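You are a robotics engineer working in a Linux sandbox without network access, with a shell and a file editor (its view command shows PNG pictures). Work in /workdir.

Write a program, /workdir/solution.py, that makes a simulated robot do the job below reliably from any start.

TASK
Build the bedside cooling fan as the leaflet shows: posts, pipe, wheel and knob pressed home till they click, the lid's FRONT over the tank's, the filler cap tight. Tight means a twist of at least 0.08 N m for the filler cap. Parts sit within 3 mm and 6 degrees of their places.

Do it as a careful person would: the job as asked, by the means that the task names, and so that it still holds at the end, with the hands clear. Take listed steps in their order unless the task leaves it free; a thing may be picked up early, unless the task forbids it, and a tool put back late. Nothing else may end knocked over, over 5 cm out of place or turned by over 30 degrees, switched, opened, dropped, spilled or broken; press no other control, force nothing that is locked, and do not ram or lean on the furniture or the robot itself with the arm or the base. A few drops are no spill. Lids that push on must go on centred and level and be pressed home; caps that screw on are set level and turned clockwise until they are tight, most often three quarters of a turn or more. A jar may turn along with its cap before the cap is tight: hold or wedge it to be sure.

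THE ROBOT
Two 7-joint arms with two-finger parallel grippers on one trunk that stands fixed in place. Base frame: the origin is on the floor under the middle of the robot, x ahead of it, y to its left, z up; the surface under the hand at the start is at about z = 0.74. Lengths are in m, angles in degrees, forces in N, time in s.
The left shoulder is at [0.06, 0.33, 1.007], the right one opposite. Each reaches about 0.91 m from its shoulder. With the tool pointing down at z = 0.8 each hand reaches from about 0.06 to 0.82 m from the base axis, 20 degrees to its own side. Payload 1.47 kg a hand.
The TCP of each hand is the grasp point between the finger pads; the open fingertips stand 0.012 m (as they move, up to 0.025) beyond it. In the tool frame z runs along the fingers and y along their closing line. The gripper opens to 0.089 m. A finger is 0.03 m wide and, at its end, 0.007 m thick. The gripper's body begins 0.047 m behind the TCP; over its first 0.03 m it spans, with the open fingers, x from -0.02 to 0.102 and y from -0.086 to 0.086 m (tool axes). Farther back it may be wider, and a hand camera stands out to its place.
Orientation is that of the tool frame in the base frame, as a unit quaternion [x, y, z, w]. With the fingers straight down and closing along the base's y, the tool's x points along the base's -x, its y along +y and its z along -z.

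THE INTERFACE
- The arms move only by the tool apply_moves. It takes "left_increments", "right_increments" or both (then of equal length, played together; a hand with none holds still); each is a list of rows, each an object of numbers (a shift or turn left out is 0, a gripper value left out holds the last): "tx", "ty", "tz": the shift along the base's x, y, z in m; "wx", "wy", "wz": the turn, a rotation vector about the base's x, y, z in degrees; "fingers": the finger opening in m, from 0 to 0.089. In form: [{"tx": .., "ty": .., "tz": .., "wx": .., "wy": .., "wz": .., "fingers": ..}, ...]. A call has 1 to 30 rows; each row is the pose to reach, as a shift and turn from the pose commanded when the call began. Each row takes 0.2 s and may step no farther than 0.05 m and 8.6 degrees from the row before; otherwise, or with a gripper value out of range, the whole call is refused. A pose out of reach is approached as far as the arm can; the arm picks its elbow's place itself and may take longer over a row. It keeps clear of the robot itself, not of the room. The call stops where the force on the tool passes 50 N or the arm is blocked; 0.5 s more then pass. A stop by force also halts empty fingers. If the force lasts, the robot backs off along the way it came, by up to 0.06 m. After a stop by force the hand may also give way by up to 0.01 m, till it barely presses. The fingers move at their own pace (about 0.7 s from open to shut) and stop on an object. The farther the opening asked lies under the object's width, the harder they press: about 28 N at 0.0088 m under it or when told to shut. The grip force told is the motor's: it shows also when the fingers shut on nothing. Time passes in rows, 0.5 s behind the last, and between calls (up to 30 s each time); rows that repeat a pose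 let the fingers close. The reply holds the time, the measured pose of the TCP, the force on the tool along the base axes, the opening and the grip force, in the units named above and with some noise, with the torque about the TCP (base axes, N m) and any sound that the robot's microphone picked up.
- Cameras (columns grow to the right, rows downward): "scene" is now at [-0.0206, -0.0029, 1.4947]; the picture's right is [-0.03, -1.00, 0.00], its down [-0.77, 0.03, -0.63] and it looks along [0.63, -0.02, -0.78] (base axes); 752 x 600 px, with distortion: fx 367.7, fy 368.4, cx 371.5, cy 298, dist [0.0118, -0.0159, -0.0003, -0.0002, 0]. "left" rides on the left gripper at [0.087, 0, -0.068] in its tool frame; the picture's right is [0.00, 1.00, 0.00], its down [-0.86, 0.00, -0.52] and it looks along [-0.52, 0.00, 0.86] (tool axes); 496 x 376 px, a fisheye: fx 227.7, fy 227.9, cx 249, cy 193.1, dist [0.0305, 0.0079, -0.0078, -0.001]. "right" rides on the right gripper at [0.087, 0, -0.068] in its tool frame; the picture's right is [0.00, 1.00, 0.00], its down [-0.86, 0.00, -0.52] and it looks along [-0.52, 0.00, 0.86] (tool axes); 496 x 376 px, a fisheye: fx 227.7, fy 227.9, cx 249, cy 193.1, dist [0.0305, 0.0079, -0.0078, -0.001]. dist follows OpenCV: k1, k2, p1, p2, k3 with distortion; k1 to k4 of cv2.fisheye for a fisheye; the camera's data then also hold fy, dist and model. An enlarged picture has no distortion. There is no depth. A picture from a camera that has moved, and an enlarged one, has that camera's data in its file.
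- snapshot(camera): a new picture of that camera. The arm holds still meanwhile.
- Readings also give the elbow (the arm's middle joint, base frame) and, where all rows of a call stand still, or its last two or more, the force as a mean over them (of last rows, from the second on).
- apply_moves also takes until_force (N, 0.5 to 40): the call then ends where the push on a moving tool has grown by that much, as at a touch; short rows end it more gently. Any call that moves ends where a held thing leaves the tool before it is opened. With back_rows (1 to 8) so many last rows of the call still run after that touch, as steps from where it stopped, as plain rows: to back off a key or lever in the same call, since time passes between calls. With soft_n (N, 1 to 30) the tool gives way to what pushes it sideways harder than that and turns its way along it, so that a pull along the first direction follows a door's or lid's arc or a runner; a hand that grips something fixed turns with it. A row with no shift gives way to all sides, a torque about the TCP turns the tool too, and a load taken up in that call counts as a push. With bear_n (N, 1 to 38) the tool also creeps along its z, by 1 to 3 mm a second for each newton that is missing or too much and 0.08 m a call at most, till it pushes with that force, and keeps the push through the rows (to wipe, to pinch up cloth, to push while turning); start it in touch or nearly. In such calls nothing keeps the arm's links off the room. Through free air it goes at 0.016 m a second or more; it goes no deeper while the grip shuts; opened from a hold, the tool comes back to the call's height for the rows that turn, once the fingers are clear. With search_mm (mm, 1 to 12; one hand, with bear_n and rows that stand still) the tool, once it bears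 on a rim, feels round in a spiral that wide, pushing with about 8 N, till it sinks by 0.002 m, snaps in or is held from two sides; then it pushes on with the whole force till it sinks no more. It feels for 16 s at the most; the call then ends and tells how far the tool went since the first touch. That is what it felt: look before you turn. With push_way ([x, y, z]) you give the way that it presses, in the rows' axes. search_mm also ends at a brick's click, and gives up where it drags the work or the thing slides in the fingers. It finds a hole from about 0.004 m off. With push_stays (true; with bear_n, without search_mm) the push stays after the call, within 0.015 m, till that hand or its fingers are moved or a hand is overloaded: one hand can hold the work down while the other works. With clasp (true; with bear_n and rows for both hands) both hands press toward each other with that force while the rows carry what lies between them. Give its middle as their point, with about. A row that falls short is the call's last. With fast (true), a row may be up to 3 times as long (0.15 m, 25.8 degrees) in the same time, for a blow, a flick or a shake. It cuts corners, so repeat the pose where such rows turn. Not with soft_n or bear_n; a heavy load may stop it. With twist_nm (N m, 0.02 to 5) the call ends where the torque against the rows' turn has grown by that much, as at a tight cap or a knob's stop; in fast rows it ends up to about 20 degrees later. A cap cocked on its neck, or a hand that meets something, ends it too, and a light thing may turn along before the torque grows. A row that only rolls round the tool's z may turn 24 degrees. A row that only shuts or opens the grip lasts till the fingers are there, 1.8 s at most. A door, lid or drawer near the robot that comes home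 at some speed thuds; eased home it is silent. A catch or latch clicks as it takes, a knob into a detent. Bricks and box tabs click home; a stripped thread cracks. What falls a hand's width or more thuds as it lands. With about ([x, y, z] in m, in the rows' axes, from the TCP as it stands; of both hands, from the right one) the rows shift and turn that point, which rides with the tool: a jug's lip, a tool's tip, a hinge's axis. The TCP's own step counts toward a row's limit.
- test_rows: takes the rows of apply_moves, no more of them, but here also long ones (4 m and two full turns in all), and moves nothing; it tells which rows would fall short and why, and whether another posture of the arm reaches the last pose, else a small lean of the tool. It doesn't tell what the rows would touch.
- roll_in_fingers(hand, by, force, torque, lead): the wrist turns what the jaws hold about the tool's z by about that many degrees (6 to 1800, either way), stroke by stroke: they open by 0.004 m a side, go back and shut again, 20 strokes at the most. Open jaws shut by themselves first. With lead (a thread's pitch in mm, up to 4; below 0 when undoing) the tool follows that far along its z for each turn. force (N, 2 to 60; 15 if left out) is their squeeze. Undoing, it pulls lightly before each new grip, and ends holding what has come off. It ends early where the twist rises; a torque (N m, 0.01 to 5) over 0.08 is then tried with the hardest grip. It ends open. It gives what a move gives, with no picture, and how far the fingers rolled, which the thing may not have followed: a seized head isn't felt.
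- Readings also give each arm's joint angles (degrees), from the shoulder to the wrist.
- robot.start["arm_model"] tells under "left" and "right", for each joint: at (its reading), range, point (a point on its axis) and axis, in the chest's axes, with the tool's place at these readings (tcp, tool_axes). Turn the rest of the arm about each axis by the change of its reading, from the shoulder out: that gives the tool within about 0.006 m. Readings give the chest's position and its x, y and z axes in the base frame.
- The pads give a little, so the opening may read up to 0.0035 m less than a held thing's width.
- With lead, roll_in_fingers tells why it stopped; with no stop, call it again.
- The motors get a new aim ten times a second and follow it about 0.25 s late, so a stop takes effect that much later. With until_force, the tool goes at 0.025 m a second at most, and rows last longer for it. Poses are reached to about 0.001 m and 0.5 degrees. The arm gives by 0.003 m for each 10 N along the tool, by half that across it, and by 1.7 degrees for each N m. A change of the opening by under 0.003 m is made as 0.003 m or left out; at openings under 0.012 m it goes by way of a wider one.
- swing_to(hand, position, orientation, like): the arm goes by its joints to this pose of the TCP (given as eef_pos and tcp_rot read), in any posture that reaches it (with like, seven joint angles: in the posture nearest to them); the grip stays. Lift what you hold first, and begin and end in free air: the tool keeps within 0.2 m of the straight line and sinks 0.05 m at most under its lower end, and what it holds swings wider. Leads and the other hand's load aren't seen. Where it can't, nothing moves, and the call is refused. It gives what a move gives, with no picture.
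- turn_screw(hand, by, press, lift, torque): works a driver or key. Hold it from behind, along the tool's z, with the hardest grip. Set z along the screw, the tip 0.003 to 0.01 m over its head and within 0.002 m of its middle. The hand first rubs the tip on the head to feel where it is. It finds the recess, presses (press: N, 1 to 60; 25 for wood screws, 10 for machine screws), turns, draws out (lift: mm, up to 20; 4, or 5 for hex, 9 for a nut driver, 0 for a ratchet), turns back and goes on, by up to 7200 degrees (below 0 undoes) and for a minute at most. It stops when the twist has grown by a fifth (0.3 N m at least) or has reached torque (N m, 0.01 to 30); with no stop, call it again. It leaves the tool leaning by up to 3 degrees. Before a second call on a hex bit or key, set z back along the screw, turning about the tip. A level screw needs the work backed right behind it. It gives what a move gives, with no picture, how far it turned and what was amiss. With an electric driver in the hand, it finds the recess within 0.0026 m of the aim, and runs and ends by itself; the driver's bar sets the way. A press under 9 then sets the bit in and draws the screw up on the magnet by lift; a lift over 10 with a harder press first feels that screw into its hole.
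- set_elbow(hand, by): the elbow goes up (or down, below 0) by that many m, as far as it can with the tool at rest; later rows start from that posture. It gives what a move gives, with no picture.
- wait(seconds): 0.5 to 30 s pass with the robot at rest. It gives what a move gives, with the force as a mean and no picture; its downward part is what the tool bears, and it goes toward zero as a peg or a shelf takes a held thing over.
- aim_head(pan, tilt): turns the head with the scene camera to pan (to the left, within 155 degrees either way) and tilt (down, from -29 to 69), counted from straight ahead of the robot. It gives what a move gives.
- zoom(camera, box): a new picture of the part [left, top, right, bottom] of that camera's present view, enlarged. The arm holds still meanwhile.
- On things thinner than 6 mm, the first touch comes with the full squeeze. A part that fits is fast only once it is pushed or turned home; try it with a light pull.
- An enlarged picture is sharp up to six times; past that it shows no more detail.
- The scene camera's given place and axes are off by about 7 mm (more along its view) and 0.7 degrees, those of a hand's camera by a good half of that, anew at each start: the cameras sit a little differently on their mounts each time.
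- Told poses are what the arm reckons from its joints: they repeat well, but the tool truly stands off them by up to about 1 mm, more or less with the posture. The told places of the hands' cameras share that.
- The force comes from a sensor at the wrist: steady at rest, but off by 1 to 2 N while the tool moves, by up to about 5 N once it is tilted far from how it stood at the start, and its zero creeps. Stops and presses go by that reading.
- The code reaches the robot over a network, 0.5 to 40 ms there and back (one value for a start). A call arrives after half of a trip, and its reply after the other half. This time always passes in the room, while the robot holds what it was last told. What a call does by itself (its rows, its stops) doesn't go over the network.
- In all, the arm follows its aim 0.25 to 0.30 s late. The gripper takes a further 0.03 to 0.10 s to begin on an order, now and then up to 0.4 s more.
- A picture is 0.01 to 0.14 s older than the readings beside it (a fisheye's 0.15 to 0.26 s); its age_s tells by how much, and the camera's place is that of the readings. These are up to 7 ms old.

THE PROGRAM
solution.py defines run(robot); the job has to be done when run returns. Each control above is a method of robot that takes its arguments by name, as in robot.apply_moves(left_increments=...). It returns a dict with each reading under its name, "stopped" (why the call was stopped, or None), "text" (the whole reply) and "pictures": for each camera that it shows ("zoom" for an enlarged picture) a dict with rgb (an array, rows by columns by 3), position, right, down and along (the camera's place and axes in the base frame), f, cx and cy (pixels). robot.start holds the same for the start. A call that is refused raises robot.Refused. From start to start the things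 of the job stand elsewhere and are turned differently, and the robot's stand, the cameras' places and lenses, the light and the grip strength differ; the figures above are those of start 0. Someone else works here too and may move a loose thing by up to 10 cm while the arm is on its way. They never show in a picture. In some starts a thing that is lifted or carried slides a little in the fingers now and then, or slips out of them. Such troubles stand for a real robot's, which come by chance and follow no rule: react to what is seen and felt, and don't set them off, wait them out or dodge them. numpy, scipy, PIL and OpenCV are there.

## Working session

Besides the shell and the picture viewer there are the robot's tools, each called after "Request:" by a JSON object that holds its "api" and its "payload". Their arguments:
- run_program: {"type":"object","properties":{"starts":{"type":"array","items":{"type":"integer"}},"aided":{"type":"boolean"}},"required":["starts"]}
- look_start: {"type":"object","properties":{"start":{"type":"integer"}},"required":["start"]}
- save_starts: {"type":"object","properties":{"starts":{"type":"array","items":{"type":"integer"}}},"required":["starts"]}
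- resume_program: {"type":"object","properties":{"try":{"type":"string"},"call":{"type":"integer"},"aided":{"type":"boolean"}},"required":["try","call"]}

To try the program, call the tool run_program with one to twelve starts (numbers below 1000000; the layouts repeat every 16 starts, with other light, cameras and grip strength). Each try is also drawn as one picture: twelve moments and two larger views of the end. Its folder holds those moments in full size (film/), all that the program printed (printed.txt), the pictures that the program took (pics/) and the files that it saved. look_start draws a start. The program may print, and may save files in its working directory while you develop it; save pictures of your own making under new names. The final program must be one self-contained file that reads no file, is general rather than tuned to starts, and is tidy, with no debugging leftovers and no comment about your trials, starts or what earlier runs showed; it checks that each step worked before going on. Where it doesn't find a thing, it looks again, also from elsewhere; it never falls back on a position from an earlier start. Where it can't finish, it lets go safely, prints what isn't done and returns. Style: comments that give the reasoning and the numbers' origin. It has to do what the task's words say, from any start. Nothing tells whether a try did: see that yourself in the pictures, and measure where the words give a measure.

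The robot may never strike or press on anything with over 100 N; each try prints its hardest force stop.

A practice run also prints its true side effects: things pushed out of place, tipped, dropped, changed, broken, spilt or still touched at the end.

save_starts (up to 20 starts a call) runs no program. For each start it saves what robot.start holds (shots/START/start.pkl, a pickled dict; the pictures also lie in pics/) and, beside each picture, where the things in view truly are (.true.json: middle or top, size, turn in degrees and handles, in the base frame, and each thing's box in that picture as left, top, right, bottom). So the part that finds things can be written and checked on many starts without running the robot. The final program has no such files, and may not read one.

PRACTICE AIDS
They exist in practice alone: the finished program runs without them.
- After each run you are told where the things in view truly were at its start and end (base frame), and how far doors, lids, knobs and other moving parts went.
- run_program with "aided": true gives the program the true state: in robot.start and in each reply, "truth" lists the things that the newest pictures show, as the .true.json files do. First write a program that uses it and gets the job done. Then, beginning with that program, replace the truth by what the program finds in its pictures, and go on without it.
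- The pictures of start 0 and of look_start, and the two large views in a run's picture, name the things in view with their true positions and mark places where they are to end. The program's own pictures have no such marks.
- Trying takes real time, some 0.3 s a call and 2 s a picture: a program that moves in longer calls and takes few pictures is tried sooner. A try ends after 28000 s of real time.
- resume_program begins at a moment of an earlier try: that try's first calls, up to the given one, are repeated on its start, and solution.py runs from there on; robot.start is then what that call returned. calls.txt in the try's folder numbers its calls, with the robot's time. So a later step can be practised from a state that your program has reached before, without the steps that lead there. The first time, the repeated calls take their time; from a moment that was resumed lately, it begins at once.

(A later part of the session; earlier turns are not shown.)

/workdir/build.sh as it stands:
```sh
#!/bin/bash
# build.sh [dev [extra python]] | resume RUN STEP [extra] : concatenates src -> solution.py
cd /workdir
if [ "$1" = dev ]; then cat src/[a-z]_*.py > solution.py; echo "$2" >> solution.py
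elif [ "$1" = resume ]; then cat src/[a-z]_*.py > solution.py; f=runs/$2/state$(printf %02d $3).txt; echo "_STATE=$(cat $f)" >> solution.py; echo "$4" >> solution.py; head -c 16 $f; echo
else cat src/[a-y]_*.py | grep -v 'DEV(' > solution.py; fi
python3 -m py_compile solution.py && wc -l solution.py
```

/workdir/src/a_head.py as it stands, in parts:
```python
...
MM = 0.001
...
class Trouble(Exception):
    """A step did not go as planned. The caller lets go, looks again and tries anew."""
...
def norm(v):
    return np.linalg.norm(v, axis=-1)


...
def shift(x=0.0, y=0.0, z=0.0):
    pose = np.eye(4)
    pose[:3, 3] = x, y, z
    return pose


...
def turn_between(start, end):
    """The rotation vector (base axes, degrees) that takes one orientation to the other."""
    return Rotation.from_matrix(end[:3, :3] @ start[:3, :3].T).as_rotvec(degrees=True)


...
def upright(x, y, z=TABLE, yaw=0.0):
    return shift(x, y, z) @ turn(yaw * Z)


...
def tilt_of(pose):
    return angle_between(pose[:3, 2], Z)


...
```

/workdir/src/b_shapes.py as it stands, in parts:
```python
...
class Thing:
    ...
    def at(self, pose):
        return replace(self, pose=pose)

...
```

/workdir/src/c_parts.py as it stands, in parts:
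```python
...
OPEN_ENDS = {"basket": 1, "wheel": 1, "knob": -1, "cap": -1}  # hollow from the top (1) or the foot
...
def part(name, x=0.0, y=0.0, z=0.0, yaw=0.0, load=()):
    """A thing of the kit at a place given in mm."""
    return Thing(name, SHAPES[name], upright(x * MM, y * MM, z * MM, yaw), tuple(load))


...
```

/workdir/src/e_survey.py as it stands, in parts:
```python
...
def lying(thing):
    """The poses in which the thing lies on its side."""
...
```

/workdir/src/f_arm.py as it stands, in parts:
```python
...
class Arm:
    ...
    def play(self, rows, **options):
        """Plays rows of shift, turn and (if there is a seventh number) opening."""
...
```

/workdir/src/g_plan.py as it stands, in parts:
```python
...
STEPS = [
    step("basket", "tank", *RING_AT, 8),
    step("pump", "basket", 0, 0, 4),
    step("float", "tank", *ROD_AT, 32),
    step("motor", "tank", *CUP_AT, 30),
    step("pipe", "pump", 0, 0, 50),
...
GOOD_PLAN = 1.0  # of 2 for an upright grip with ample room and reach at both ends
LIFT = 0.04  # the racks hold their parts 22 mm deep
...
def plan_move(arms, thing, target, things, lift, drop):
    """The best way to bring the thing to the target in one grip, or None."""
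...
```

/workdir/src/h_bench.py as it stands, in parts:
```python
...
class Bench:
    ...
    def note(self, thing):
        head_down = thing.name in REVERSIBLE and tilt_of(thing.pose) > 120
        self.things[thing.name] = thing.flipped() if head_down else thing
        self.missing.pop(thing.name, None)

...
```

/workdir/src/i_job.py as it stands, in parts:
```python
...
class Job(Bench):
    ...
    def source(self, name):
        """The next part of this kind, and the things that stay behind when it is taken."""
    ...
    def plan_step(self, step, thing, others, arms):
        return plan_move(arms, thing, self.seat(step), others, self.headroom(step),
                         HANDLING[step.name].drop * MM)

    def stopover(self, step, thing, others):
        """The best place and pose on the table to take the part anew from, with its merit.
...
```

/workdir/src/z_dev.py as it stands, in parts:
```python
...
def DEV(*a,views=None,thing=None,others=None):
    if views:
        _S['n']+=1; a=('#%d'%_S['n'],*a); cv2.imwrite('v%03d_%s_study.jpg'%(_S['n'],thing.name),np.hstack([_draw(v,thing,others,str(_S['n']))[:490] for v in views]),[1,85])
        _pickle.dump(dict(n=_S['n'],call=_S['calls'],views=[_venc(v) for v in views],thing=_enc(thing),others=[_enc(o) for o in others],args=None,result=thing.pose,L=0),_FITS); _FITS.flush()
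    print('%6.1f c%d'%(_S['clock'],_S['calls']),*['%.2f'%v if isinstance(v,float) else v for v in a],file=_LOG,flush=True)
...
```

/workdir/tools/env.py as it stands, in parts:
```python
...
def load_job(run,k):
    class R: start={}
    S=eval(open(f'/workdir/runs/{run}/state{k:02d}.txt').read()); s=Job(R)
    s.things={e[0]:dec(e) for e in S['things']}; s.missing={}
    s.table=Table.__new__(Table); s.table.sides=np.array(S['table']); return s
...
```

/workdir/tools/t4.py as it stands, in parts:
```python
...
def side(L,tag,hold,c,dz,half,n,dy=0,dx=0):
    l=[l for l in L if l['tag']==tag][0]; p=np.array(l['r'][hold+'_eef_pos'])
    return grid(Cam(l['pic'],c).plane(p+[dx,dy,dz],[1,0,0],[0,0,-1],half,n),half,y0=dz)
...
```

```bash
cd /workdir/tools && cat > t22.py <<'E'
from env import *
import env
env.DEV=lambda *a,**k:None
from multiprocessing import Pool
def chain(J,k):
    st=STEPS[k]; s=''
    for _ in range(4):
        thing,others=J.source(st.name); p=J.plan_step(st,thing,others,J.arms)
        s+=' [t%.0f d=%s]'%(tilt_of(thing.pose),p and round(p.merit,2))
        if p and p.merit>GOOD_PLAN: return s+' OK'
        m,pose=J.stopover(st,thing,others)
        if not m>(p.merit+.3 if p else -np.inf): return s+(' OK' if p else ' FAIL')
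        q=plan_move(J.arms,thing,pose,others,LIFT,2*MM)
        if q is None: return s+' NOMOVE'
        s+=' %s%.2f'%(q.arm.side[0],q.merit); J.things={o.name:o for o in others}; J.note(thing.at(q.target))
    return s+' LOOP'
def one(a):
    n,k,x,y,how=a; J=load_job('016_start28',k); t=part(n); t0=time.time()
    J.note(t.at(shift(x,y)@(lying(t)[how//8] if how>=0 else upright(0,0)@t.shape.flip)))
    return '%s %s'%(a,chain(J,k))+' %.0fs'%(time.time()-t0)
cases=[(n,k,x,y,h) for n,k,x,y in (('basket',0,.5,.0),('pump',1,.5,-.16),('float',2,.52,-.45),('motor',3,.5,-.12),('wheel',5,.5,-.12),('post',9,.45,.2),('knob',18,.42,-.3),('cap',19,.5,-.25)) for h in (16,88,200,-1) if h>=0 or n in OPEN_ENDS]
with Pool(2) as p:
    for s in p.imap(one,cases): print(s,flush=True)
E
export OMP_NUM_THREADS=1; time python3 t22.py
```

```text
multiprocessing.pool.RemoteTraceback: 
"""
Traceback (most recent call last):
  File "/workdir/tools/t22.py", line 18, in one
    n,k,x,y,how=a; J=load_job('016_start28',k); t=part(n); t0=time.time()
                     ~~~~~~~~^^^^^^^^^^^^^^^^^
  File "/workdir/tools/env.py", line 37, in load_job
    S=eval(open(f'/workdir/runs/{run}/state{k:02d}.txt').read()); s=Job(R)
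           ~~~~^^^^^^^^^^^^^^^^^^^^^^^^^^^^^^^^^^^^^^^^^
FileNotFoundError: [Errno 2] No such file or directory: '/workdir/runs/016_start28/state00.txt'
"""

The above exception was the direct cause of the following exception:

Traceback (most recent call last):
  File "/workdir/tools/t22.py", line 23, in <module>
    for s in p.imap(one,cases): print(s,flush=True)
             ~~~~~~^^^^^^^^^^^
FileNotFoundError: [Errno 2] No such file or directory: '/workdir/runs/016_start28/state00.txt'

real	0m0.659s
user	0m0.507s
sys	0m0.083s
```

```bash
cd /workdir/tools && sed -i "s/J=load_job('016_start28',k); t=part(n)/J=load_job('016_start28',max(k,1)); J.note(replace(J.tank,load=J.tank.load[:k])); t=part(n)/" t22.py && export OMP_NUM_THREADS=1; time python3 t22.py
```

```text
('basket', 0, 0.5, 0.0, 16)  [t90 d=None] r1.00 [t0 d=1.94] OK 37s
('basket', 0, 0.5, 0.0, 88)  [t90 d=None] l1.29 [t90 d=1.15] OK 37s
('basket', 0, 0.5, 0.0, 200)  [t90 d=None] r1.37 [t90 d=1.15] OK 36s
('basket', 0, 0.5, 0.0, -1)  [t180 d=None] r1.24 [t90 d=0.95] r1.28 [t0 d=1.94] OK 72s
('pump', 1, 0.5, -0.16, 16)  [t90 d=0.66] r0.99 [t0 d=2.0] OK 21s
('pump', 1, 0.5, -0.16, 88)  [t90 d=-0.1] r0.99 [t0 d=2.0] OK 18s
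('pump', 1, 0.5, -0.16, 200)  [t90 d=0.93] r1.13 [t0 d=2.0] OK 16s
('float', 2, 0.52, -0.45, 16)  [t90 d=1.27] OK 1s
('float', 2, 0.52, -0.45, 88)  [t90 d=1.01] OK 1s
('float', 2, 0.52, -0.45, 200)  [t90 d=1.28] OK 1s
('motor', 3, 0.5, -0.12, 16)  [t90 d=1.13] OK 1s
('motor', 3, 0.5, -0.12, 88)  [t90 d=0.64] r1.38 [t90 d=1.26] OK 14s
('motor', 3, 0.5, -0.12, 200)  [t90 d=1.34] OK 1s
('wheel', 5, 0.5, -0.12, 16)  [t90 d=1.36] OK 1s
('wheel', 5, 0.5, -0.12, 88)  [t90 d=1.2] OK 1s
('wheel', 5, 0.5, -0.12, 200)  [t90 d=1.38] OK 1s
('wheel', 5, 0.5, -0.12, -1)  [t180 d=None] r1.28 [t90 d=1.24] OK 24s
('post', 9, 0.45, 0.2, 16)  [t90 d=None] r-0.46 [t90 d=1.07] OK 13s
('post', 9, 0.45, 0.2, 88)  [t90 d=-0.34] l0.81 [t0 d=1.7] OK 13s
('post', 9, 0.45, 0.2, 200)  [t90 d=0.43] l1.23 [t0 d=1.7] OK 13s
('knob', 18, 0.42, -0.3, 16)  [t90 d=1.0] OK 1s
('knob', 18, 0.42, -0.3, 88)  [t90 d=1.01] OK 1s
('knob', 18, 0.42, -0.3, 200)  [t90 d=1.0] OK 22s
('knob', 18, 0.42, -0.3, -1)  [t180 d=None] r0.69 [t90 d=1.0] OK 24s
('cap', 19, 0.5, -0.25, 16)  [t90 d=1.36] OK 2s
('cap', 19, 0.5, -0.25, 88)  [t90 d=1.19] OK 1s
('cap', 19, 0.5, -0.25, 200)  [t90 d=1.35] OK 2s
('cap', 19, 0.5, -0.25, -1)  [t180 d=None] r1.06 [t90 d=1.36] OK 28s
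real	3m32.920s
user	6m33.935s
sys	0m4.565s
```

```bash
cd /workdir && cat > dev/inject.py <<'E'
# ---- practice drops ----
_I={}
_i0=Job.__init__
def _i1(s,robot):
    _i0(s,robot); rng=_I['rng']=np.random.default_rng(int(robot.start['pictures']['scene']['rgb'].sum())+_S['calls'])
    _I['todo']=[str(n) for n in _PICK(rng)]; DEV('!!! will drop',_I['todo'])
Job.__init__=_i1
def _PICK(rng): return list(rng.permutation(['basket','pump','float','motor','pipe','wheel'])[:2])+list(rng.permutation(['knob','cap','lid'])[:2])
_follow=Arm.follow
def _f(arm,path,opening=None,**o):
    if arm.held and arm.held.name in _I['todo'] and len(path)>8 and not o:
        _I['todo'].remove(arm.held.name)
        d=np.cumsum(norm(np.diff([arm.pose[:3,3]]+[q[:3,3] for q in path],axis=0)))
        k=min(np.searchsorted(d,_I['rng'].uniform(0.02,min(0.33,0.9*d[-1]))),26); path=(list(path)+path[-1:]*2)[:k+3]; s=arm.pose; held,arm.held=arm.held,None
        arm.play([[*(q-s)[:3,3],*turn_between(s,q)]+([min(arm.opening+0.02,0.089)] if i>=k else []) for i,q in enumerate(path)])
        arm.lost=held.at(arm.pose@held.pose); DEV('!!! injected drop',(path[k]@held.pose)[:3,3]/MM)
        raise Trouble('(practice drop)')
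    return _follow(arm,path,opening,**o)
Arm.follow=_f
E
./build.sh dev "$(cat dev/inject.py)"
```

```text
2168 solution.py
```

Request:
{"api": "run_program", "payload": {"starts": [80,81,82,83,84,85,86,87,88,89]}}

```text
start 80: the program ran to its end; ended at 2039 s after 1029 calls; force stops 0; side effects: none; picture: runs/020_start80/film.png
truly, at the start (base frame, m): fan tank middle [0.646, 0.006, 0.771], turned -95.0 degrees; pump basket middle [0.472, -0.017, 0.758], turned -48.0 degrees; water pump middle [0.68, -0.485, 0.771], turned -41.0 degrees; level float middle [0.568, -0.545, 0.751], turned -110.0 degrees; fan motor middle [0.801, -0.109, 0.767], turned 15.0 degrees; straw pad middle [0.695, 0.447, 0.815], turned 8.0 degrees; straw pad middle [0.701, 0.401, 0.815], turned 8.0 degrees; straw pad middle [0.707, 0.356, 0.815], turned 8.0 degrees; louvred side panel middle [0.622, 0.276, 0.805], turned 8.0 degrees; louvred side panel middle [0.627, 0.234, 0.805], turned 8.0 degrees; louvred side panel middle [0.632, 0.2, 0.805], turned 8.0 degrees; front grille middle [0.636, 0.163, 0.805], turned 8.0 degrees; fan lid middle [0.723, -0.336, 0.762], turned -79.0 degrees; sprinkler pipe middle [0.473, 0.08, 0.75], turned 66.0 degrees; blower wheel middle [0.643, -0.172, 0.771], turned 57.0 degrees; corner post middle [0.49, 0.431, 0.817], turned -88.0 degrees
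truly, at the end (base frame, m): fan tank middle [0.544, 0.041, 0.771], turned -97.0 degrees; pump basket middle [0.571, 0.062, 0.766], turned -27.0 degrees; fan motor middle [0.518, 0.044, 0.796], turned -9.0 degrees; straw pad middle [0.552, 0.098, 0.817], turned -8.0 degrees; straw pad middle [0.537, -0.016, 0.817], turned -8.0 degrees; straw pad middle [0.601, 0.033, 0.817], turned -98.0 degrees; louvred side panel middle [0.616, 0.032, 0.839], turned -97.0 degrees; louvred side panel middle [0.535, -0.031, 0.839], turned -7.0 degrees; louvred side panel middle [0.553, 0.112, 0.839], turned -7.0 degrees; front grille middle [0.472, 0.049, 0.839], turned -97.0 degrees; fan lid middle [0.544, 0.041, 0.914], turned -97.0 degrees; sprinkler pipe middle [0.571, 0.061, 0.848], turned -166.0 degrees; blower wheel middle [0.518, 0.044, 0.842], turned 177.0 degrees; corner post middle [0.481, 0.121, 0.831], turned -97.0 degrees; corner post middle [0.464, -0.022, 0.831], turned -98.0 degrees; corner post middle [0.624, 0.104, 0.831], turned -97.0 degrees
pump: (practice drop)
wheel: (practice drop)
wheel: it is not where it should be
wheel: it is not where it should be
lid: (practice drop)
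cap: (practice drop)
The fan is built.

start 81: the program ran to its end; ended at 1299 s after 410 calls; force stops 0; side effects: none; picture: runs/020_start81/film.png
truly, at the start (base frame, m): fan tank middle [0.648, 0.082, 0.771], turned -100.0 degrees; pump basket middle [0.416, 0.129, 0.758], turned -170.0 degrees; water pump middle [0.508, 0.063, 0.771], turned -163.0 degrees; level float middle [0.459, -0.007, 0.751], turned -164.0 degrees; fan motor middle [0.494, -0.273, 0.767], turned 73.0 degrees; straw pad middle [0.624, 0.537, 0.815], turned -27.0 degrees; straw pad middle [0.604, 0.496, 0.815], turned -27.0 degrees; straw pad middle [0.583, 0.455, 0.815], turned -27.0 degrees; louvred side panel middle [0.572, 0.381, 0.805], turned 2.0 degrees; louvred side panel middle [0.574, 0.338, 0.805], turned 2.0 degrees; louvred side panel middle [0.575, 0.305, 0.805], turned 2.0 degrees; front grille middle [0.577, 0.267, 0.805], turned 2.0 degrees; fan lid middle [0.649, -0.247, 0.762], turned -78.0 degrees; sprinkler pipe middle [0.503, 0.169, 0.75], turned -64.0 degrees; blower wheel middle [0.663, -0.076, 0.771], turned 17.0 degrees; corner post middle [0.456, 0.481, 0.817], turned -99.0 degrees
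truly, at the end (base frame, m): fan tank middle [0.623, 0.187, 0.771], turned -73.0 degrees; pump basket middle [0.64, 0.217, 0.766], turned -132.0 degrees; water pump middle [0.64, 0.217, 0.783], turned -132.0 degrees; level float middle [0.655, 0.17, 0.783], turned -117.0 degrees; fan motor middle [0.57, -0.154, 0.767], turned 90.0 degrees; straw pad middle [0.626, 0.553, 0.815], turned -26.0 degrees; straw pad middle [0.606, 0.512, 0.815], turned -26.0 degrees; straw pad middle [0.586, 0.471, 0.815], turned -26.0 degrees; louvred side panel middle [0.54, 0.431, 0.805], turned 8.0 degrees; louvred side panel middle [0.546, 0.385, 0.805], turned 8.0 degrees; louvred side panel middle [0.55, 0.356, 0.805], turned 8.0 degrees; front grille middle [0.555, 0.318, 0.805], turned 8.0 degrees; fan lid middle [0.649, -0.247, 0.762], turned -78.0 degrees; sprinkler pipe middle [0.503, 0.169, 0.75], turned -64.0 degrees; blower wheel middle [0.663, -0.076, 0.771], turned 17.0 degrees; corner post middle [0.456, 0.481, 0.817], turned -99.0 degrees
basket: the fingers missed it
motor: (practice drop)
motor: no grip suits both its place and its seat
motor: no grip suits both its place and its seat
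motor: no grip suits both its place and its seat
motor: the fingers met something on their way
motor: no grip suits both its place and its seat
motor: no grip suits both its place and its seat
motor: no grip suits both its place and its seat
motor: no grip suits both its place and its seat
motor: no grip suits both its place and its seat
Not done: motor, pipe, wheel, pad, pad, pad, post, post, post, post, panel, panel, panel, grille, lid, knob, cap

start 82: the program ran to its end; ended at 1268 s after 361 calls; force stops 0; side effects: none; picture: runs/020_start82/film.png
truly, at the start (base frame, m): fan tank middle [0.703, 0.095, 0.771], turned -83.0 degrees; pump basket middle [0.503, -0.078, 0.758], turned 56.0 degrees; water pump middle [0.558, 0.046, 0.771], turned 14.0 degrees; level float middle [0.527, 0.152, 0.751], turned 14.0 degrees; fan motor middle [0.569, -0.061, 0.767], turned 169.0 degrees; straw pad middle [0.735, 0.501, 0.815], turned -29.0 degrees; straw pad middle [0.712, 0.461, 0.815], turned -29.0 degrees; straw pad middle [0.69, 0.421, 0.815], turned -29.0 degrees; louvred side panel middle [0.682, 0.339, 0.805], turned -2.0 degrees; louvred side panel middle [0.681, 0.297, 0.805], turned -2.0 degrees; louvred side panel middle [0.68, 0.263, 0.805], turned -2.0 degrees; front grille middle [0.679, 0.225, 0.805], turned -2.0 degrees; fan lid middle [0.633, -0.267, 0.762], turned -88.0 degrees; sprinkler pipe middle [0.523, 0.242, 0.791], turned -76.0 degrees; blower wheel middle [0.72, -0.092, 0.771], turned 56.0 degrees; corner post middle [0.474, 0.436, 0.817], turned -76.0 degrees
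truly, at the end (base frame, m): fan tank middle [0.622, 0.084, 0.771], turned -47.0 degrees; pump basket middle [0.623, 0.118, 0.766], turned 81.0 degrees; water pump middle [0.643, 0.072, 0.768], turned 25.0 degrees; level float middle [0.527, 0.152, 0.751], turned 14.0 degrees; fan motor middle [0.569, -0.061, 0.767], turned 169.0 degrees; straw pad middle [0.735, 0.501, 0.815], turned -29.0 degrees; straw pad middle [0.712, 0.461, 0.815], turned -29.0 degrees; straw pad middle [0.69, 0.421, 0.815], turned -29.0 degrees; louvred side panel middle [0.682, 0.339, 0.805], turned -2.0 degrees; louvred side panel middle [0.681, 0.297, 0.805], turned -2.0 degrees; louvred side panel middle [0.68, 0.263, 0.805], turned -2.0 degrees; front grille middle [0.679, 0.225, 0.805], turned -2.0 degrees; fan lid middle [0.633, -0.267, 0.762], turned -88.0 degrees; sprinkler pipe middle [0.523, 0.242, 0.791], turned -76.0 degrees; blower wheel middle [0.72, -0.092, 0.771], turned 56.0 degrees; corner post middle [0.474, 0.436, 0.817], turned -76.0 degrees
basket: (practice drop)
pump: (practice drop)
pump: no grip suits both its place and its seat
pump: no grip suits both its place and its seat
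pump: no grip suits both its place and its seat
pump: no grip suits both its place and its seat
pump: no grip suits both its place and its seat
pump: no grip suits both its place and its seat
pump: no grip suits both its place and its seat
pump: no grip suits both its place and its seat
pump: no grip suits both its place and its seat
Not done: pump, float, motor, pipe, wheel, pad, pad, pad, post, post, post, post, panel, panel, panel, grille, lid, knob, cap

start 83: the program ran to its end; ended at 2211 s after 1055 calls; force stops 0; side effects: none; picture: runs/020_start83/film.png
truly, at the start (base frame, m): fan tank middle [0.566, 0.118, 0.771], turned 179.0 degrees; pump basket middle [0.521, 0.272, 0.758], turned 5.0 degrees; water pump middle [0.441, -0.094, 0.771], turned -125.0 degrees; level float middle [0.51, -0.069, 0.751], turned -123.0 degrees; fan motor middle [0.499, -0.377, 0.767], turned -117.0 degrees; straw pad middle [0.586, 0.543, 0.815], turned -13.0 degrees; straw pad middle [0.576, 0.498, 0.815], turned -13.0 degrees; straw pad middle [0.565, 0.454, 0.815], turned -13.0 degrees; louvred side panel middle [0.708, 0.361, 0.805], turned -8.0 degrees; louvred side panel middle [0.703, 0.319, 0.805], turned -8.0 degrees; louvred side panel middle [0.698, 0.285, 0.805], turned -8.0 degrees; front grille middle [0.693, 0.248, 0.805], turned -8.0 degrees; fan lid middle [0.649, -0.239, 0.762], turned -94.0 degrees; sprinkler pipe middle [0.462, 0.25, 0.753], turned 55.0 degrees; blower wheel middle [0.71, -0.018, 0.771], turned -50.0 degrees; corner post middle [0.45, 0.48, 0.817], turned -90.0 degrees
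truly, at the end (base frame, m): fan tank middle [0.54, 0.136, 0.771], turned 178.0 degrees; pump basket middle [0.563, 0.111, 0.766], turned -26.0 degrees; water pump middle [0.562, 0.112, 0.783], turned -66.0 degrees; level float middle [0.513, 0.112, 0.783], turned -173.0 degrees; straw pad middle [0.538, 0.079, 0.817], turned -3.0 degrees; straw pad middle [0.483, 0.139, 0.817], turned -92.0 degrees; straw pad middle [0.598, 0.133, 0.817], turned -93.0 degrees; louvred side panel middle [0.538, 0.064, 0.839], turned -2.0 degrees; louvred side panel middle [0.469, 0.14, 0.839], turned -92.0 degrees; louvred side panel middle [0.613, 0.133, 0.839], turned -92.0 degrees; front grille middle [0.543, 0.208, 0.839], turned -2.0 degrees; fan lid middle [0.54, 0.136, 0.914], turned 177.0 degrees; sprinkler pipe middle [0.562, 0.112, 0.848], turned -89.0 degrees; blower wheel middle [0.541, 0.163, 0.842], turned -160.0 degrees; corner post middle [0.615, 0.205, 0.831], turned 88.0 degrees; corner post middle [0.471, 0.211, 0.831], turned 178.0 degrees
pump: it has slipped out of the fingers
pipe: (practice drop)
wheel: (practice drop)
post: it has slipped out of the fingers
lid: (practice drop)
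knob: (practice drop)
knob: the fingers missed it
The fan is built.

start 84: the program ran to its end; ended at 1236 s after 626 calls; force stops 0; side effects: none; picture: runs/020_start84/film.png
truly, at the start (base frame, m): fan tank middle [0.685, 0.059, 0.771], turned -110.0 degrees; pump basket middle [0.436, 0.098, 0.758], turned -65.0 degrees; water pump middle [0.51, -0.424, 0.771], turned -81.0 degrees; level float middle [0.486, -0.12, 0.751], turned 86.0 degrees; fan motor middle [0.576, -0.098, 0.767], turned 7.0 degrees; straw pad middle [0.751, 0.474, 0.815], turned 16.0 degrees; straw pad middle [0.764, 0.43, 0.815], turned 16.0 degrees; straw pad middle [0.777, 0.386, 0.815], turned 16.0 degrees; louvred side panel middle [0.703, 0.318, 0.805], turned -3.0 degrees; louvred side panel middle [0.701, 0.276, 0.805], turned -3.0 degrees; louvred side panel middle [0.699, 0.242, 0.805], turned -3.0 degrees; front grille middle [0.697, 0.204, 0.805], turned -3.0 degrees; fan lid middle [0.714, -0.24, 0.762], turned -86.0 degrees; sprinkler pipe middle [0.521, 0.087, 0.75], turned -56.0 degrees; blower wheel middle [0.714, -0.098, 0.771], turned -92.0 degrees; corner post middle [0.537, 0.428, 0.817], turned -107.0 degrees
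truly, at the end (base frame, m): fan tank middle [0.535, 0.09, 0.771], turned -98.0 degrees; pump basket middle [0.563, 0.11, 0.766], turned 2.0 degrees; water pump middle [0.563, 0.109, 0.783], turned -76.0 degrees; level float middle [0.557, 0.06, 0.783], turned 107.0 degrees; fan motor middle [0.508, 0.093, 0.796], turned 41.0 degrees; straw pad middle [0.544, 0.146, 0.817], turned -9.0 degrees; straw pad middle [0.526, 0.033, 0.817], turned -9.0 degrees; straw pad middle [0.592, 0.08, 0.817], turned -99.0 degrees; louvred side panel middle [0.703, 0.318, 0.805], turned -3.0 degrees; louvred side panel middle [0.701, 0.276, 0.805], turned -3.0 degrees; louvred side panel middle [0.699, 0.242, 0.805], turned -3.0 degrees; front grille middle [0.697, 0.204, 0.805], turned -3.0 degrees; fan lid middle [0.714, -0.24, 0.762], turned -86.0 degrees; sprinkler pipe middle [0.563, 0.109, 0.848], turned -79.0 degrees; blower wheel middle [0.508, 0.093, 0.842], turned 58.0 degrees; corner post middle [0.537, 0.428, 0.817], turned -107.0 degrees
float: (practice drop)
wheel: (practice drop)
post: it has slipped out of the fingers
post: it is not where it should be
post: it is not where it should be
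post: it is not where it should be
post: it is not where it should be
post: it is not where it should be
post: it is not where it should be
post: it is not where it should be
post: it is not where it should be
post: it is not where it should be
post: it is not where it should be
Not done: post, post, post, panel, panel, panel, grille, lid, knob, cap

start 85: the program ran to its end; ended at 1997 s after 996 calls; force stops 0; side effects: none; picture: runs/020_start85/film.png
truly, at the start (base frame, m): fan tank middle [0.575, -0.065, 0.771], turned -90.0 degrees; pump basket middle [0.436, 0.003, 0.758], turned 4.0 degrees; water pump middle [0.472, -0.234, 0.771], turned 106.0 degrees; level float middle [0.425, -0.125, 0.751], turned 17.0 degrees; fan motor middle [0.756, -0.135, 0.767], turned 8.0 degrees; straw pad middle [0.556, 0.385, 0.815], turned 10.0 degrees; straw pad middle [0.564, 0.34, 0.815], turned 10.0 degrees; straw pad middle [0.571, 0.294, 0.815], turned 10.0 degrees; louvred side panel middle [0.628, 0.196, 0.805], turned -29.0 degrees; louvred side panel middle [0.607, 0.159, 0.805], turned -29.0 degrees; louvred side panel middle [0.591, 0.129, 0.805], turned -29.0 degrees; front grille middle [0.573, 0.096, 0.805], turned -29.0 degrees; fan lid middle [0.644, -0.381, 0.762], turned -115.0 degrees; sprinkler pipe middle [0.427, 0.076, 0.75], turned -93.0 degrees; blower wheel middle [0.687, -0.211, 0.771], turned -75.0 degrees; corner post middle [0.436, 0.367, 0.817], turned -84.0 degrees
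truly, at the end (base frame, m): fan tank middle [0.483, -0.08, 0.771], turned -90.0 degrees; pump basket middle [0.507, -0.056, 0.766], turned -2.0 degrees; water pump middle [0.506, -0.056, 0.783], turned 120.0 degrees; level float middle [0.509, -0.106, 0.783], turned 18.0 degrees; fan motor middle [0.456, -0.08, 0.796], turned 29.0 degrees; straw pad middle [0.484, -0.023, 0.817], turned 0.0 degrees; straw pad middle [0.484, -0.138, 0.817], turned 0.0 degrees; straw pad middle [0.541, -0.08, 0.817], turned -90.0 degrees; louvred side panel middle [0.556, -0.08, 0.839], turned -90.0 degrees; louvred side panel middle [0.484, -0.151, 0.839], turned 0.0 degrees; louvred side panel middle [0.484, -0.008, 0.839], turned 0.0 degrees; front grille middle [0.412, -0.079, 0.839], turned -90.0 degrees; fan lid middle [0.483, -0.08, 0.914], turned -90.0 degrees; sprinkler pipe middle [0.506, -0.056, 0.848], turned 107.0 degrees; blower wheel middle [0.456, -0.08, 0.842], turned -44.0 degrees; corner post middle [0.411, -0.008, 0.831], turned -90.0 degrees
basket: the fingers missed it
motor: (practice drop)
motor: no grip suits both its place and its seat
motor: no grip suits both its place and its seat
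pipe: (practice drop)
lid: (practice drop)
knob: (practice drop)
The fan is built.

start 86: the program ran to its end; ended at 1864 s after 946 calls; force stops 0; side effects: none; picture: runs/020_start86/film.png
truly, at the start (base frame, m): fan tank middle [0.636, -0.004, 0.771], turned -99.0 degrees; pump basket middle [0.474, -0.031, 0.758], turned 142.0 degrees; water pump middle [0.452, -0.114, 0.771], turned 101.0 degrees; level float middle [0.433, -0.374, 0.751], turned -159.0 degrees; fan motor middle [0.506, -0.51, 0.767], turned -133.0 degrees; straw pad middle [0.661, 0.457, 0.815], turned 6.0 degrees; straw pad middle [0.666, 0.411, 0.815], turned 6.0 degrees; straw pad middle [0.67, 0.365, 0.815], turned 6.0 degrees; louvred side panel middle [0.66, 0.271, 0.805], turned -10.0 degrees; louvred side panel middle [0.653, 0.23, 0.805], turned -10.0 degrees; louvred side panel middle [0.647, 0.196, 0.805], turned -10.0 degrees; front grille middle [0.641, 0.159, 0.805], turned -10.0 degrees; fan lid middle [0.648, -0.343, 0.762], turned -94.0 degrees; sprinkler pipe middle [0.465, 0.093, 0.75], turned 80.0 degrees; blower wheel middle [0.539, -0.171, 0.771], turned -106.0 degrees; corner post middle [0.502, 0.409, 0.817], turned -86.0 degrees
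truly, at the end (base frame, m): fan tank middle [0.601, 0.007, 0.771], turned -100.0 degrees; pump basket middle [0.63, 0.026, 0.766], turned 162.0 degrees; water pump middle [0.629, 0.026, 0.783], turned 120.0 degrees; level float middle [0.622, -0.024, 0.783], turned -83.0 degrees; fan motor middle [0.575, 0.012, 0.796], turned -80.0 degrees; straw pad middle [0.613, 0.063, 0.817], turned -10.0 degrees; straw pad middle [0.592, -0.049, 0.817], turned -10.0 degrees; straw pad middle [0.658, -0.004, 0.817], turned -100.0 degrees; louvred side panel middle [0.673, -0.006, 0.839], turned -101.0 degrees; louvred side panel middle [0.587, -0.063, 0.839], turned -10.0 degrees; louvred side panel middle [0.614, 0.078, 0.839], turned -10.0 degrees; front grille middle [0.531, 0.02, 0.839], turned -100.0 degrees; fan lid middle [0.601, 0.007, 0.914], turned -101.0 degrees; sprinkler pipe middle [0.629, 0.027, 0.848], turned -171.0 degrees; blower wheel middle [0.575, 0.012, 0.842], turned -135.0 degrees; corner post middle [0.543, 0.091, 0.831], turned -100.0 degrees
float: (practice drop)
wheel: (practice drop)
wheel: it has slipped out of the fingers
lid: (practice drop)
knob: (practice drop)
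The fan is built.

start 87: the program ran to its end; ended at 410 s after 151 calls; force stops 0; side effects: none; picture: runs/020_start87/film.png
truly, at the start (base frame, m): fan tank middle [0.64, -0.015, 0.771], turned -81.0 degrees; pump basket middle [0.501, 0.024, 0.758], turned 166.0 degrees; water pump middle [0.467, -0.087, 0.771], turned -151.0 degrees; level float middle [0.536, -0.524, 0.751], turned 33.0 degrees; fan motor middle [0.581, -0.156, 0.767], turned -66.0 degrees; straw pad middle [0.598, 0.467, 0.815], turned -14.0 degrees; straw pad middle [0.587, 0.422, 0.815], turned -14.0 degrees; straw pad middle [0.576, 0.378, 0.815], turned -14.0 degrees; louvred side panel middle [0.661, 0.282, 0.805], turned -3.0 degrees; louvred side panel middle [0.658, 0.239, 0.805], turned -3.0 degrees; louvred side panel middle [0.657, 0.206, 0.805], turned -3.0 degrees; front grille middle [0.655, 0.168, 0.805], turned -3.0 degrees; fan lid middle [0.72, -0.341, 0.762], turned -93.0 degrees; sprinkler pipe middle [0.449, 0.172, 0.752], turned -43.0 degrees; blower wheel middle [0.67, -0.173, 0.771], turned -148.0 degrees; corner post middle [0.436, 0.384, 0.817], turned -91.0 degrees
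truly, at the end (base frame, m): fan tank middle [0.577, -0.019, 0.771], turned -82.0 degrees; pump basket middle [0.599, 0.008, 0.766], turned 147.0 degrees; water pump middle [0.584, -0.041, 0.767], turned -21.0 degrees; level float middle [0.536, -0.524, 0.751], turned 33.0 degrees; fan motor middle [0.581, -0.156, 0.767], turned -66.0 degrees; straw pad middle [0.598, 0.467, 0.815], turned -14.0 degrees; straw pad middle [0.587, 0.422, 0.815], turned -14.0 degrees; straw pad middle [0.576, 0.378, 0.815], turned -14.0 degrees; louvred side panel middle [0.661, 0.282, 0.805], turned -3.0 degrees; louvred side panel middle [0.658, 0.239, 0.805], turned -3.0 degrees; louvred side panel middle [0.657, 0.206, 0.805], turned -3.0 degrees; front grille middle [0.655, 0.168, 0.805], turned -3.0 degrees; fan lid middle [0.72, -0.341, 0.762], turned -93.0 degrees; sprinkler pipe middle [0.449, 0.172, 0.752], turned -43.0 degrees; blower wheel middle [0.67, -0.173, 0.771], turned -148.0 degrees; corner post middle [0.436, 0.384, 0.817], turned -91.0 degrees
pump: (practice drop)
pump: no grip suits both its place and its seat
~~~^^^^^^^^
  File "solution.py", line 2101, in g
    show(self,*a,**k); return f(self,*a,**k)
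                              ~^^^^^^^^^^^^^
  File "solution.py", line 2016, in carry_out
    self.attempt(number)
    ~~~~~~~~~~~~^^^^^^^^
  File "solution.py", line 1998, in attempt
    self.fetch(step)
    ~~~~~~~~~~^^^^^^
  File "solution.py", line 1666, in fetch
    thing, others = self.source(step.name)
                    ~~~~~~~~~~~^^^^^^^^^^^
  File "solution.py", line 1581, in source
    rack = next(rack.name for rack in RACKS if any(slot.name == name for slot in rack.load))
StopIteration

start 88: the program ran to its end; ended at 1942 s after 601 calls; force stops 0; side effects: dc wheel on the floor; picture: runs/020_start88/film.png
truly, at the start (base frame, m): fan tank middle [0.702, -0.01, 0.771], turned -97.0 degrees; pump basket middle [0.541, -0.177, 0.758], turned 5.0 degrees; water pump middle [0.607, -0.447, 0.771], turned -93.0 degrees; level float middle [0.469, -0.507, 0.751], turned -120.0 degrees; fan motor middle [0.533, -0.109, 0.767], turned -169.0 degrees; straw pad middle [0.663, 0.429, 0.815], turned 17.0 degrees; straw pad middle [0.677, 0.385, 0.815], turned 17.0 degrees; straw pad middle [0.69, 0.341, 0.815], turned 17.0 degrees; louvred side panel middle [0.657, 0.262, 0.805], turned 9.0 degrees; louvred side panel middle [0.664, 0.22, 0.805], turned 9.0 degrees; louvred side panel middle [0.669, 0.187, 0.805], turned 9.0 degrees; front grille middle [0.674, 0.15, 0.805], turned 9.0 degrees; fan lid middle [0.626, -0.323, 0.762], turned -85.0 degrees; sprinkler pipe middle [0.544, 0.087, 0.75], turned -52.0 degrees; blower wheel middle [0.709, -0.155, 0.771], turned -85.0 degrees; corner post middle [0.529, 0.389, 0.817], turned -101.0 degrees
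truly, at the end (base frame, m): fan tank middle [0.534, 0.031, 0.771], turned -98.0 degrees; pump basket middle [0.562, 0.051, 0.766], turned -33.0 degrees; water pump middle [0.563, 0.051, 0.783], turned -27.0 degrees; level float middle [0.557, 0.001, 0.783], turned -21.0 degrees; fan motor middle [0.508, 0.034, 0.797], turned 154.0 degrees; straw pad middle [0.663, 0.429, 0.815], turned 17.0 degrees; straw pad middle [0.677, 0.385, 0.815], turned 17.0 degrees; straw pad middle [0.69, 0.341, 0.815], turned 17.0 degrees; louvred side panel middle [0.657, 0.262, 0.805], turned 9.0 degrees; louvred side panel middle [0.664, 0.22, 0.805], turned 9.0 degrees; louvred side panel middle [0.669, 0.187, 0.805], turned 9.0 degrees; front grille middle [0.674, 0.15, 0.805], turned 9.0 degrees; fan lid middle [0.626, -0.324, 0.762], turned -85.0 degrees; sprinkler pipe middle [0.563, 0.051, 0.848], turned -174.0 degrees; blower wheel middle [1.045, -0.714, 0.031], turned -142.0 degrees; corner post middle [0.529, 0.389, 0.817], turned -101.0 degrees
motor: (practice drop)
wheel: (practice drop)
wheel: no grip suits both its place and its seat
wheel: no grip suits both its place and its seat
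wheel: no grip suits both its place and its seat
~~~^^^^^^^^
  File "solution.py", line 2101, in g
    show(self,*a,**k); return f(self,*a,**k)
                              ~^^^^^^^^^^^^^
  File "solution.py", line 2016, in carry_out
    self.attempt(number)
    ~~~~~~~~~~~~^^^^^^^^
  File "solution.py", line 1998, in attempt
    self.fetch(step)
    ~~~~~~~~~~^^^^^^
  File "solution.py", line 1666, in fetch
    thing, others = self.source(step.name)
                    ~~~~~~~~~~~^^^^^^^^^^^
  File "solution.py", line 1581, in source
    rack = next(rack.name for rack in RACKS if any(slot.name == name for slot in rack.load))
StopIteration

start 89: the program ran to its end; ended at 1092 s after 267 calls; force stops 0; side effects: none; picture: runs/020_start89/film.png
truly, at the start (base frame, m): fan tank middle [0.654, 0.01, 0.771], turned -82.0 degrees; pump basket middle [0.417, -0.113, 0.758], turned 128.0 degrees; water pump middle [0.478, -0.092, 0.771], turned 170.0 degrees; level float middle [0.425, -0.224, 0.751], turned 151.0 degrees; fan motor middle [0.423, -0.007, 0.767], turned 0.0 degrees; straw pad middle [0.723, 0.453, 0.815], turned -31.0 degrees; straw pad middle [0.699, 0.413, 0.815], turned -31.0 degrees; straw pad middle [0.675, 0.374, 0.815], turned -31.0 degrees; louvred side panel middle [0.671, 0.256, 0.805], turned -5.0 degrees; louvred side panel middle [0.667, 0.214, 0.805], turned -5.0 degrees; louvred side panel middle [0.665, 0.181, 0.805], turned -5.0 degrees; front grille middle [0.661, 0.143, 0.805], turned -5.0 degrees; fan lid middle [0.61, -0.355, 0.762], turned -88.0 degrees; sprinkler pipe middle [0.435, 0.069, 0.75], turned 146.0 degrees; blower wheel middle [0.57, -0.143, 0.771], turned 160.0 degrees; corner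 post middle [0.522, 0.391, 0.817], turned -94.0 degrees
truly, at the end (base frame, m): fan tank middle [0.586, 0.02, 0.771], turned -99.0 degrees; pump basket middle [0.443, -0.055, 0.757], turned 176.0 degrees; water pump middle [0.478, -0.092, 0.771], turned 170.0 degrees; level float middle [0.425, -0.224, 0.751], turned 151.0 degrees; fan motor middle [0.423, -0.007, 0.767], turned 0.0 degrees; straw pad middle [0.723, 0.453, 0.815], turned -31.0 degrees; straw pad middle [0.699, 0.413, 0.815], turned -31.0 degrees; straw pad middle [0.675, 0.374, 0.815], turned -31.0 degrees; louvred side panel middle [0.674, 0.263, 0.805], turned -9.0 degrees; louvred side panel middle [0.667, 0.22, 0.805], turned -9.0 degrees; louvred side panel middle [0.662, 0.188, 0.805], turned -9.0 degrees; front grille middle [0.656, 0.152, 0.805], turned -9.0 degrees; fan lid middle [0.61, -0.355, 0.762], turned -88.0 degrees; sprinkler pipe middle [0.435, 0.069, 0.75], turned 146.0 degrees; blower wheel middle [0.57, -0.143, 0.771], turned 160.0 degrees; corner post middle [0.522, 0.391, 0.817], turned -94.0 degrees
basket: (practice drop)
basket: no grip suits both its place and its seat
basket: no grip suits both its place and its seat
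basket: no grip suits both its place and its seat
basket: no grip suits both its place and its seat
basket: no grip suits both its place and its seat
basket: no grip suits both its place and its seat
basket: no grip suits both its place and its seat
basket: no grip suits both its place and its seat
basket: no grip suits both its place and its seat
Not done: basket, pump, float, motor, pipe, wheel, pad, pad, pad, post, post, post, post, panel, panel, panel, grille, lid, knob, cap
```

```bash
cd /workdir
cat tools/ov.sh tools/lg.sh; grep -v '^ *[0-9.]* c[0-9]*     \.' runs/020_start81/log.txt | awk '/STEP 3/{f=1} f' | grep -v 'locate.*(12, 12, 0)' | cut -c1-170 | head -70
```

```text
#!/bin/bash
# ov.sh run [from_step [to_step]] : overview
for d in /workdir/runs/$1*; do echo "## $d"; grep -E "STEP|!!!|take |feel |let_go|confirm [a-z]|studied|stopover|END|draw_tank|push_home|put_down|Error" $d/log.txt | sed -E 's/ +/ /g; s/\[ /[/g; s/ \]/]/g' | cut -c1-150 | awk -v a=${2:-0} -v b=${3:-99} '/STEP/{s=$5+0; if(s>=a&&s<=b)printf "\n"} {if(s>=a&&s<=b)printf "%s | ", $0}' | sed -E 's/\| +[0-9.]+ c/| c/g; s/foot in seat //g; s/=== STEP//g'; echo; done
#!/bin/bash
# lg.sh run from_call to_call [v]: log lines between two call numbers; v = with calls
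f=$(ls -d /workdir/runs/$1*)/log.txt
awk -v a=$2 -v b=$3 '{c=substr($2,2)+0; if(c>=a&&c<=b)print}' $f | grep -v '  truth \[' | { if [ -z "$4" ]; then grep -v ' c[0-9]*     \.'; else sed -E 's/ J \[[^]]*\]//; s/\. apply//'; fi; } | sed -E 's/ +/ /g; s/\[ /[/g; s/ \]/]/g' | cut -c1-190
 310.0 c158 === STEP 3 motor real 467
 327.8 c164   locate#66 motor (25, 25, 0) L 0.80 [0.72 0.88] d [-1.72  5.07  0.35] [-0.01  0.    0.  ] at [ 493.47 -272.94  740.35] 0.7s
 327.8 c164   locate#67 motor (4, 4, 0) L 0.80 [0.72 0.89] d [-0.03 -0.04  0.05] [-0.  0.  0.] at [ 493.45 -272.98  740.05] 0.4s
 327.8 c164 take motor right merit 1.84 lean 10.00 [-3.49  0.   49.77]
 337.8 c170 deliver
 340.2 c171 !!! injected drop [ 582.85 -124.94  780.25]
 340.2 c171 !!! TROUBLE (practice drop)
 340.2 c171 back_off
 342.0 c172 survey
 349.4 c177   find panel rack 60 0.63 [593.53 336.3  739.75]
 349.4 c177   find motor 1 0.78 [ 573.27 -157.68  740.12]
 349.4 c177   find pipe 1 0.35 [801.6  750.87 740.15]
 349.4 c177   find pipe 45 0.73 [523.32 129.91 747.66]
 385.1 c187 #79 studied motor 0.76 0.72 [ 569.64 -155.74  754.39] 175.28
 385.1 c187 confirm motor [241.15  57.03 -41.95] [-179.31    9.42   -7.4 ]
 385.1 c187 stopover -inf 0 -inf 2.00 2.00
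 385.1 c187 !!! TROUBLE no grip suits both its place and its seat
 385.1 c187 back_off
 416.7 c188 survey
 426.1 c194   find panel rack 60 0.64 [593.66 336.51 739.75]
 426.1 c194   find pipe 1 0.35 [802.21 751.42 740.43]
 426.1 c194   find pipe 45 0.73 [523.29 129.99 747.72]
 459.5 c204 #92 studied motor 0.76 0.72 [ 570.36 -153.81  753.97] 179.63
 459.5 c204 confirm motor [ -70.31 -235.5   -42.37] [179.67  -7.19   0.49]
 459.5 c204 draw_tank_near
 459.5 c204 survey
 488.9 c210   find panel rack 60 0.64 [594.33 336.48 739.34]
 488.9 c210   find pipe 1 0.35 [802.19 751.55 740.37]
 488.9 c210   find pipe 45 0.73 [523.83 130.26 747.53]
 519.2 c214   locate#104 tank (25, 25, 0) L 0.82 [0.73 0.91] d [ 0.22 -0.22 -0.57] [ 0.01  0.13 -0.49] at [648.3   81.62 739.32] 1.6s
 519.2 c214   locate#105 tank (4, 4, 0) L 0.82 [0.73 0.91] d [ 0.16  0.11 -0.21] [0.01 0.02 0.02] at [648.46  81.73 739.64] 0.6s
 519.2 c214 take tank left merit 0.61 lean 0.00 [-75.5   0.   51.1]
 533.5 c223 let_go tank foot in seat  
 536.5 c225 survey
 543.6 c230   find panel rack 60 0.63 [570.77 354.46 740.76]
 543.6 c230   find pipe 1 0.38 [496.61 127.83 740.19]
 543.6 c230   find pipe 45 0.73 [523.16 129.88 747.82]
 543.6 c230 stopover -inf 0 -inf 2.00 2.00
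 543.6 c230 !!! TROUBLE no grip suits both its place and its seat
 543.6 c230 back_off
 543.6 c230 survey
 543.6 c233   find panel rack 60 0.63 [570.8  354.44 740.83]
 543.6 c233   find pipe 1 0.39 [497.01 128.05 740.11]
 543.6 c233   find pipe 45 0.73 [523.25 130.01 747.69]
 605.0 c243 #129 studied motor 0.76 0.71 [ 570.34 -153.88  754.31] 179.62
 605.0 c243 confirm motor [ -60.5  -303.88  -44.12] [-179.84   -6.44    0.14]
 605.0 c243 draw_tank_near
 605.0 c243 survey
 638.0 c249   find panel rack 60 0.63 [570.51 354.26 740.97]
 638.0 c249   find pipe 1 0.38 [496.63 126.17 740.23]
 638.0 c249   find pipe 45 0.73 [523.78 130.29 747.57]
 665.0 c252   locate#141 tank (25, 25, 0) L 0.81 [0.71 0.91] d [-1.34  1.04 -0.8 ] [ 0.11  0.19 -0.22] at [635.56 156.36 739.76] 1.5s
 665.0 c252   locate#142 tank (4, 4, 0) L 0.81 [0.71 0.92] d [ 0.16  0.2  -0.33] [0.05 0.03 0.01] at [635.7  156.58 740.18] 0.8s
 665.0 c252 take tank left merit 0.61 lean -0.00 [-75.5  -0.   51.1]
 677.3 c261 let_go tank foot in seat  
 680.2 c263 survey
 687.2 c268   find panel rack 60 0.63 [557.57 373.   740.11]
 687.2 c268   find pipe 1 0.41 [494.27 128.07 739.99]
 687.2 c268   find pipe 45 0.74 [523.74 130.15 747.51]
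 687.2 c268 stopover -inf 0 -inf 2.00 2.00
 687.2 c268 !!! TROUBLE no grip suits both its place and its seat
 687.2 c268 back_off
 687.2 c268 survey
 687.2 c271   find panel rack 60 0.64 [557.31 372.8  740.08]
 687.2 c271   find pipe 1 0.41 [494.09 128.29 740.  ]
 687.2 c271   find pipe 45 0.74 [523.09 129.82 747.84]
 751.4 c281 #166 studied motor 0.77 0.71 [ 570.56 -153.76  754.37] 179.61
 751.4 c281 confirm motor [ -43.69 -314.36  -44.12] [-179.63   -8.82    0.28]
 751.4 c281 draw_tank_near
 751.4 c281 survey
```

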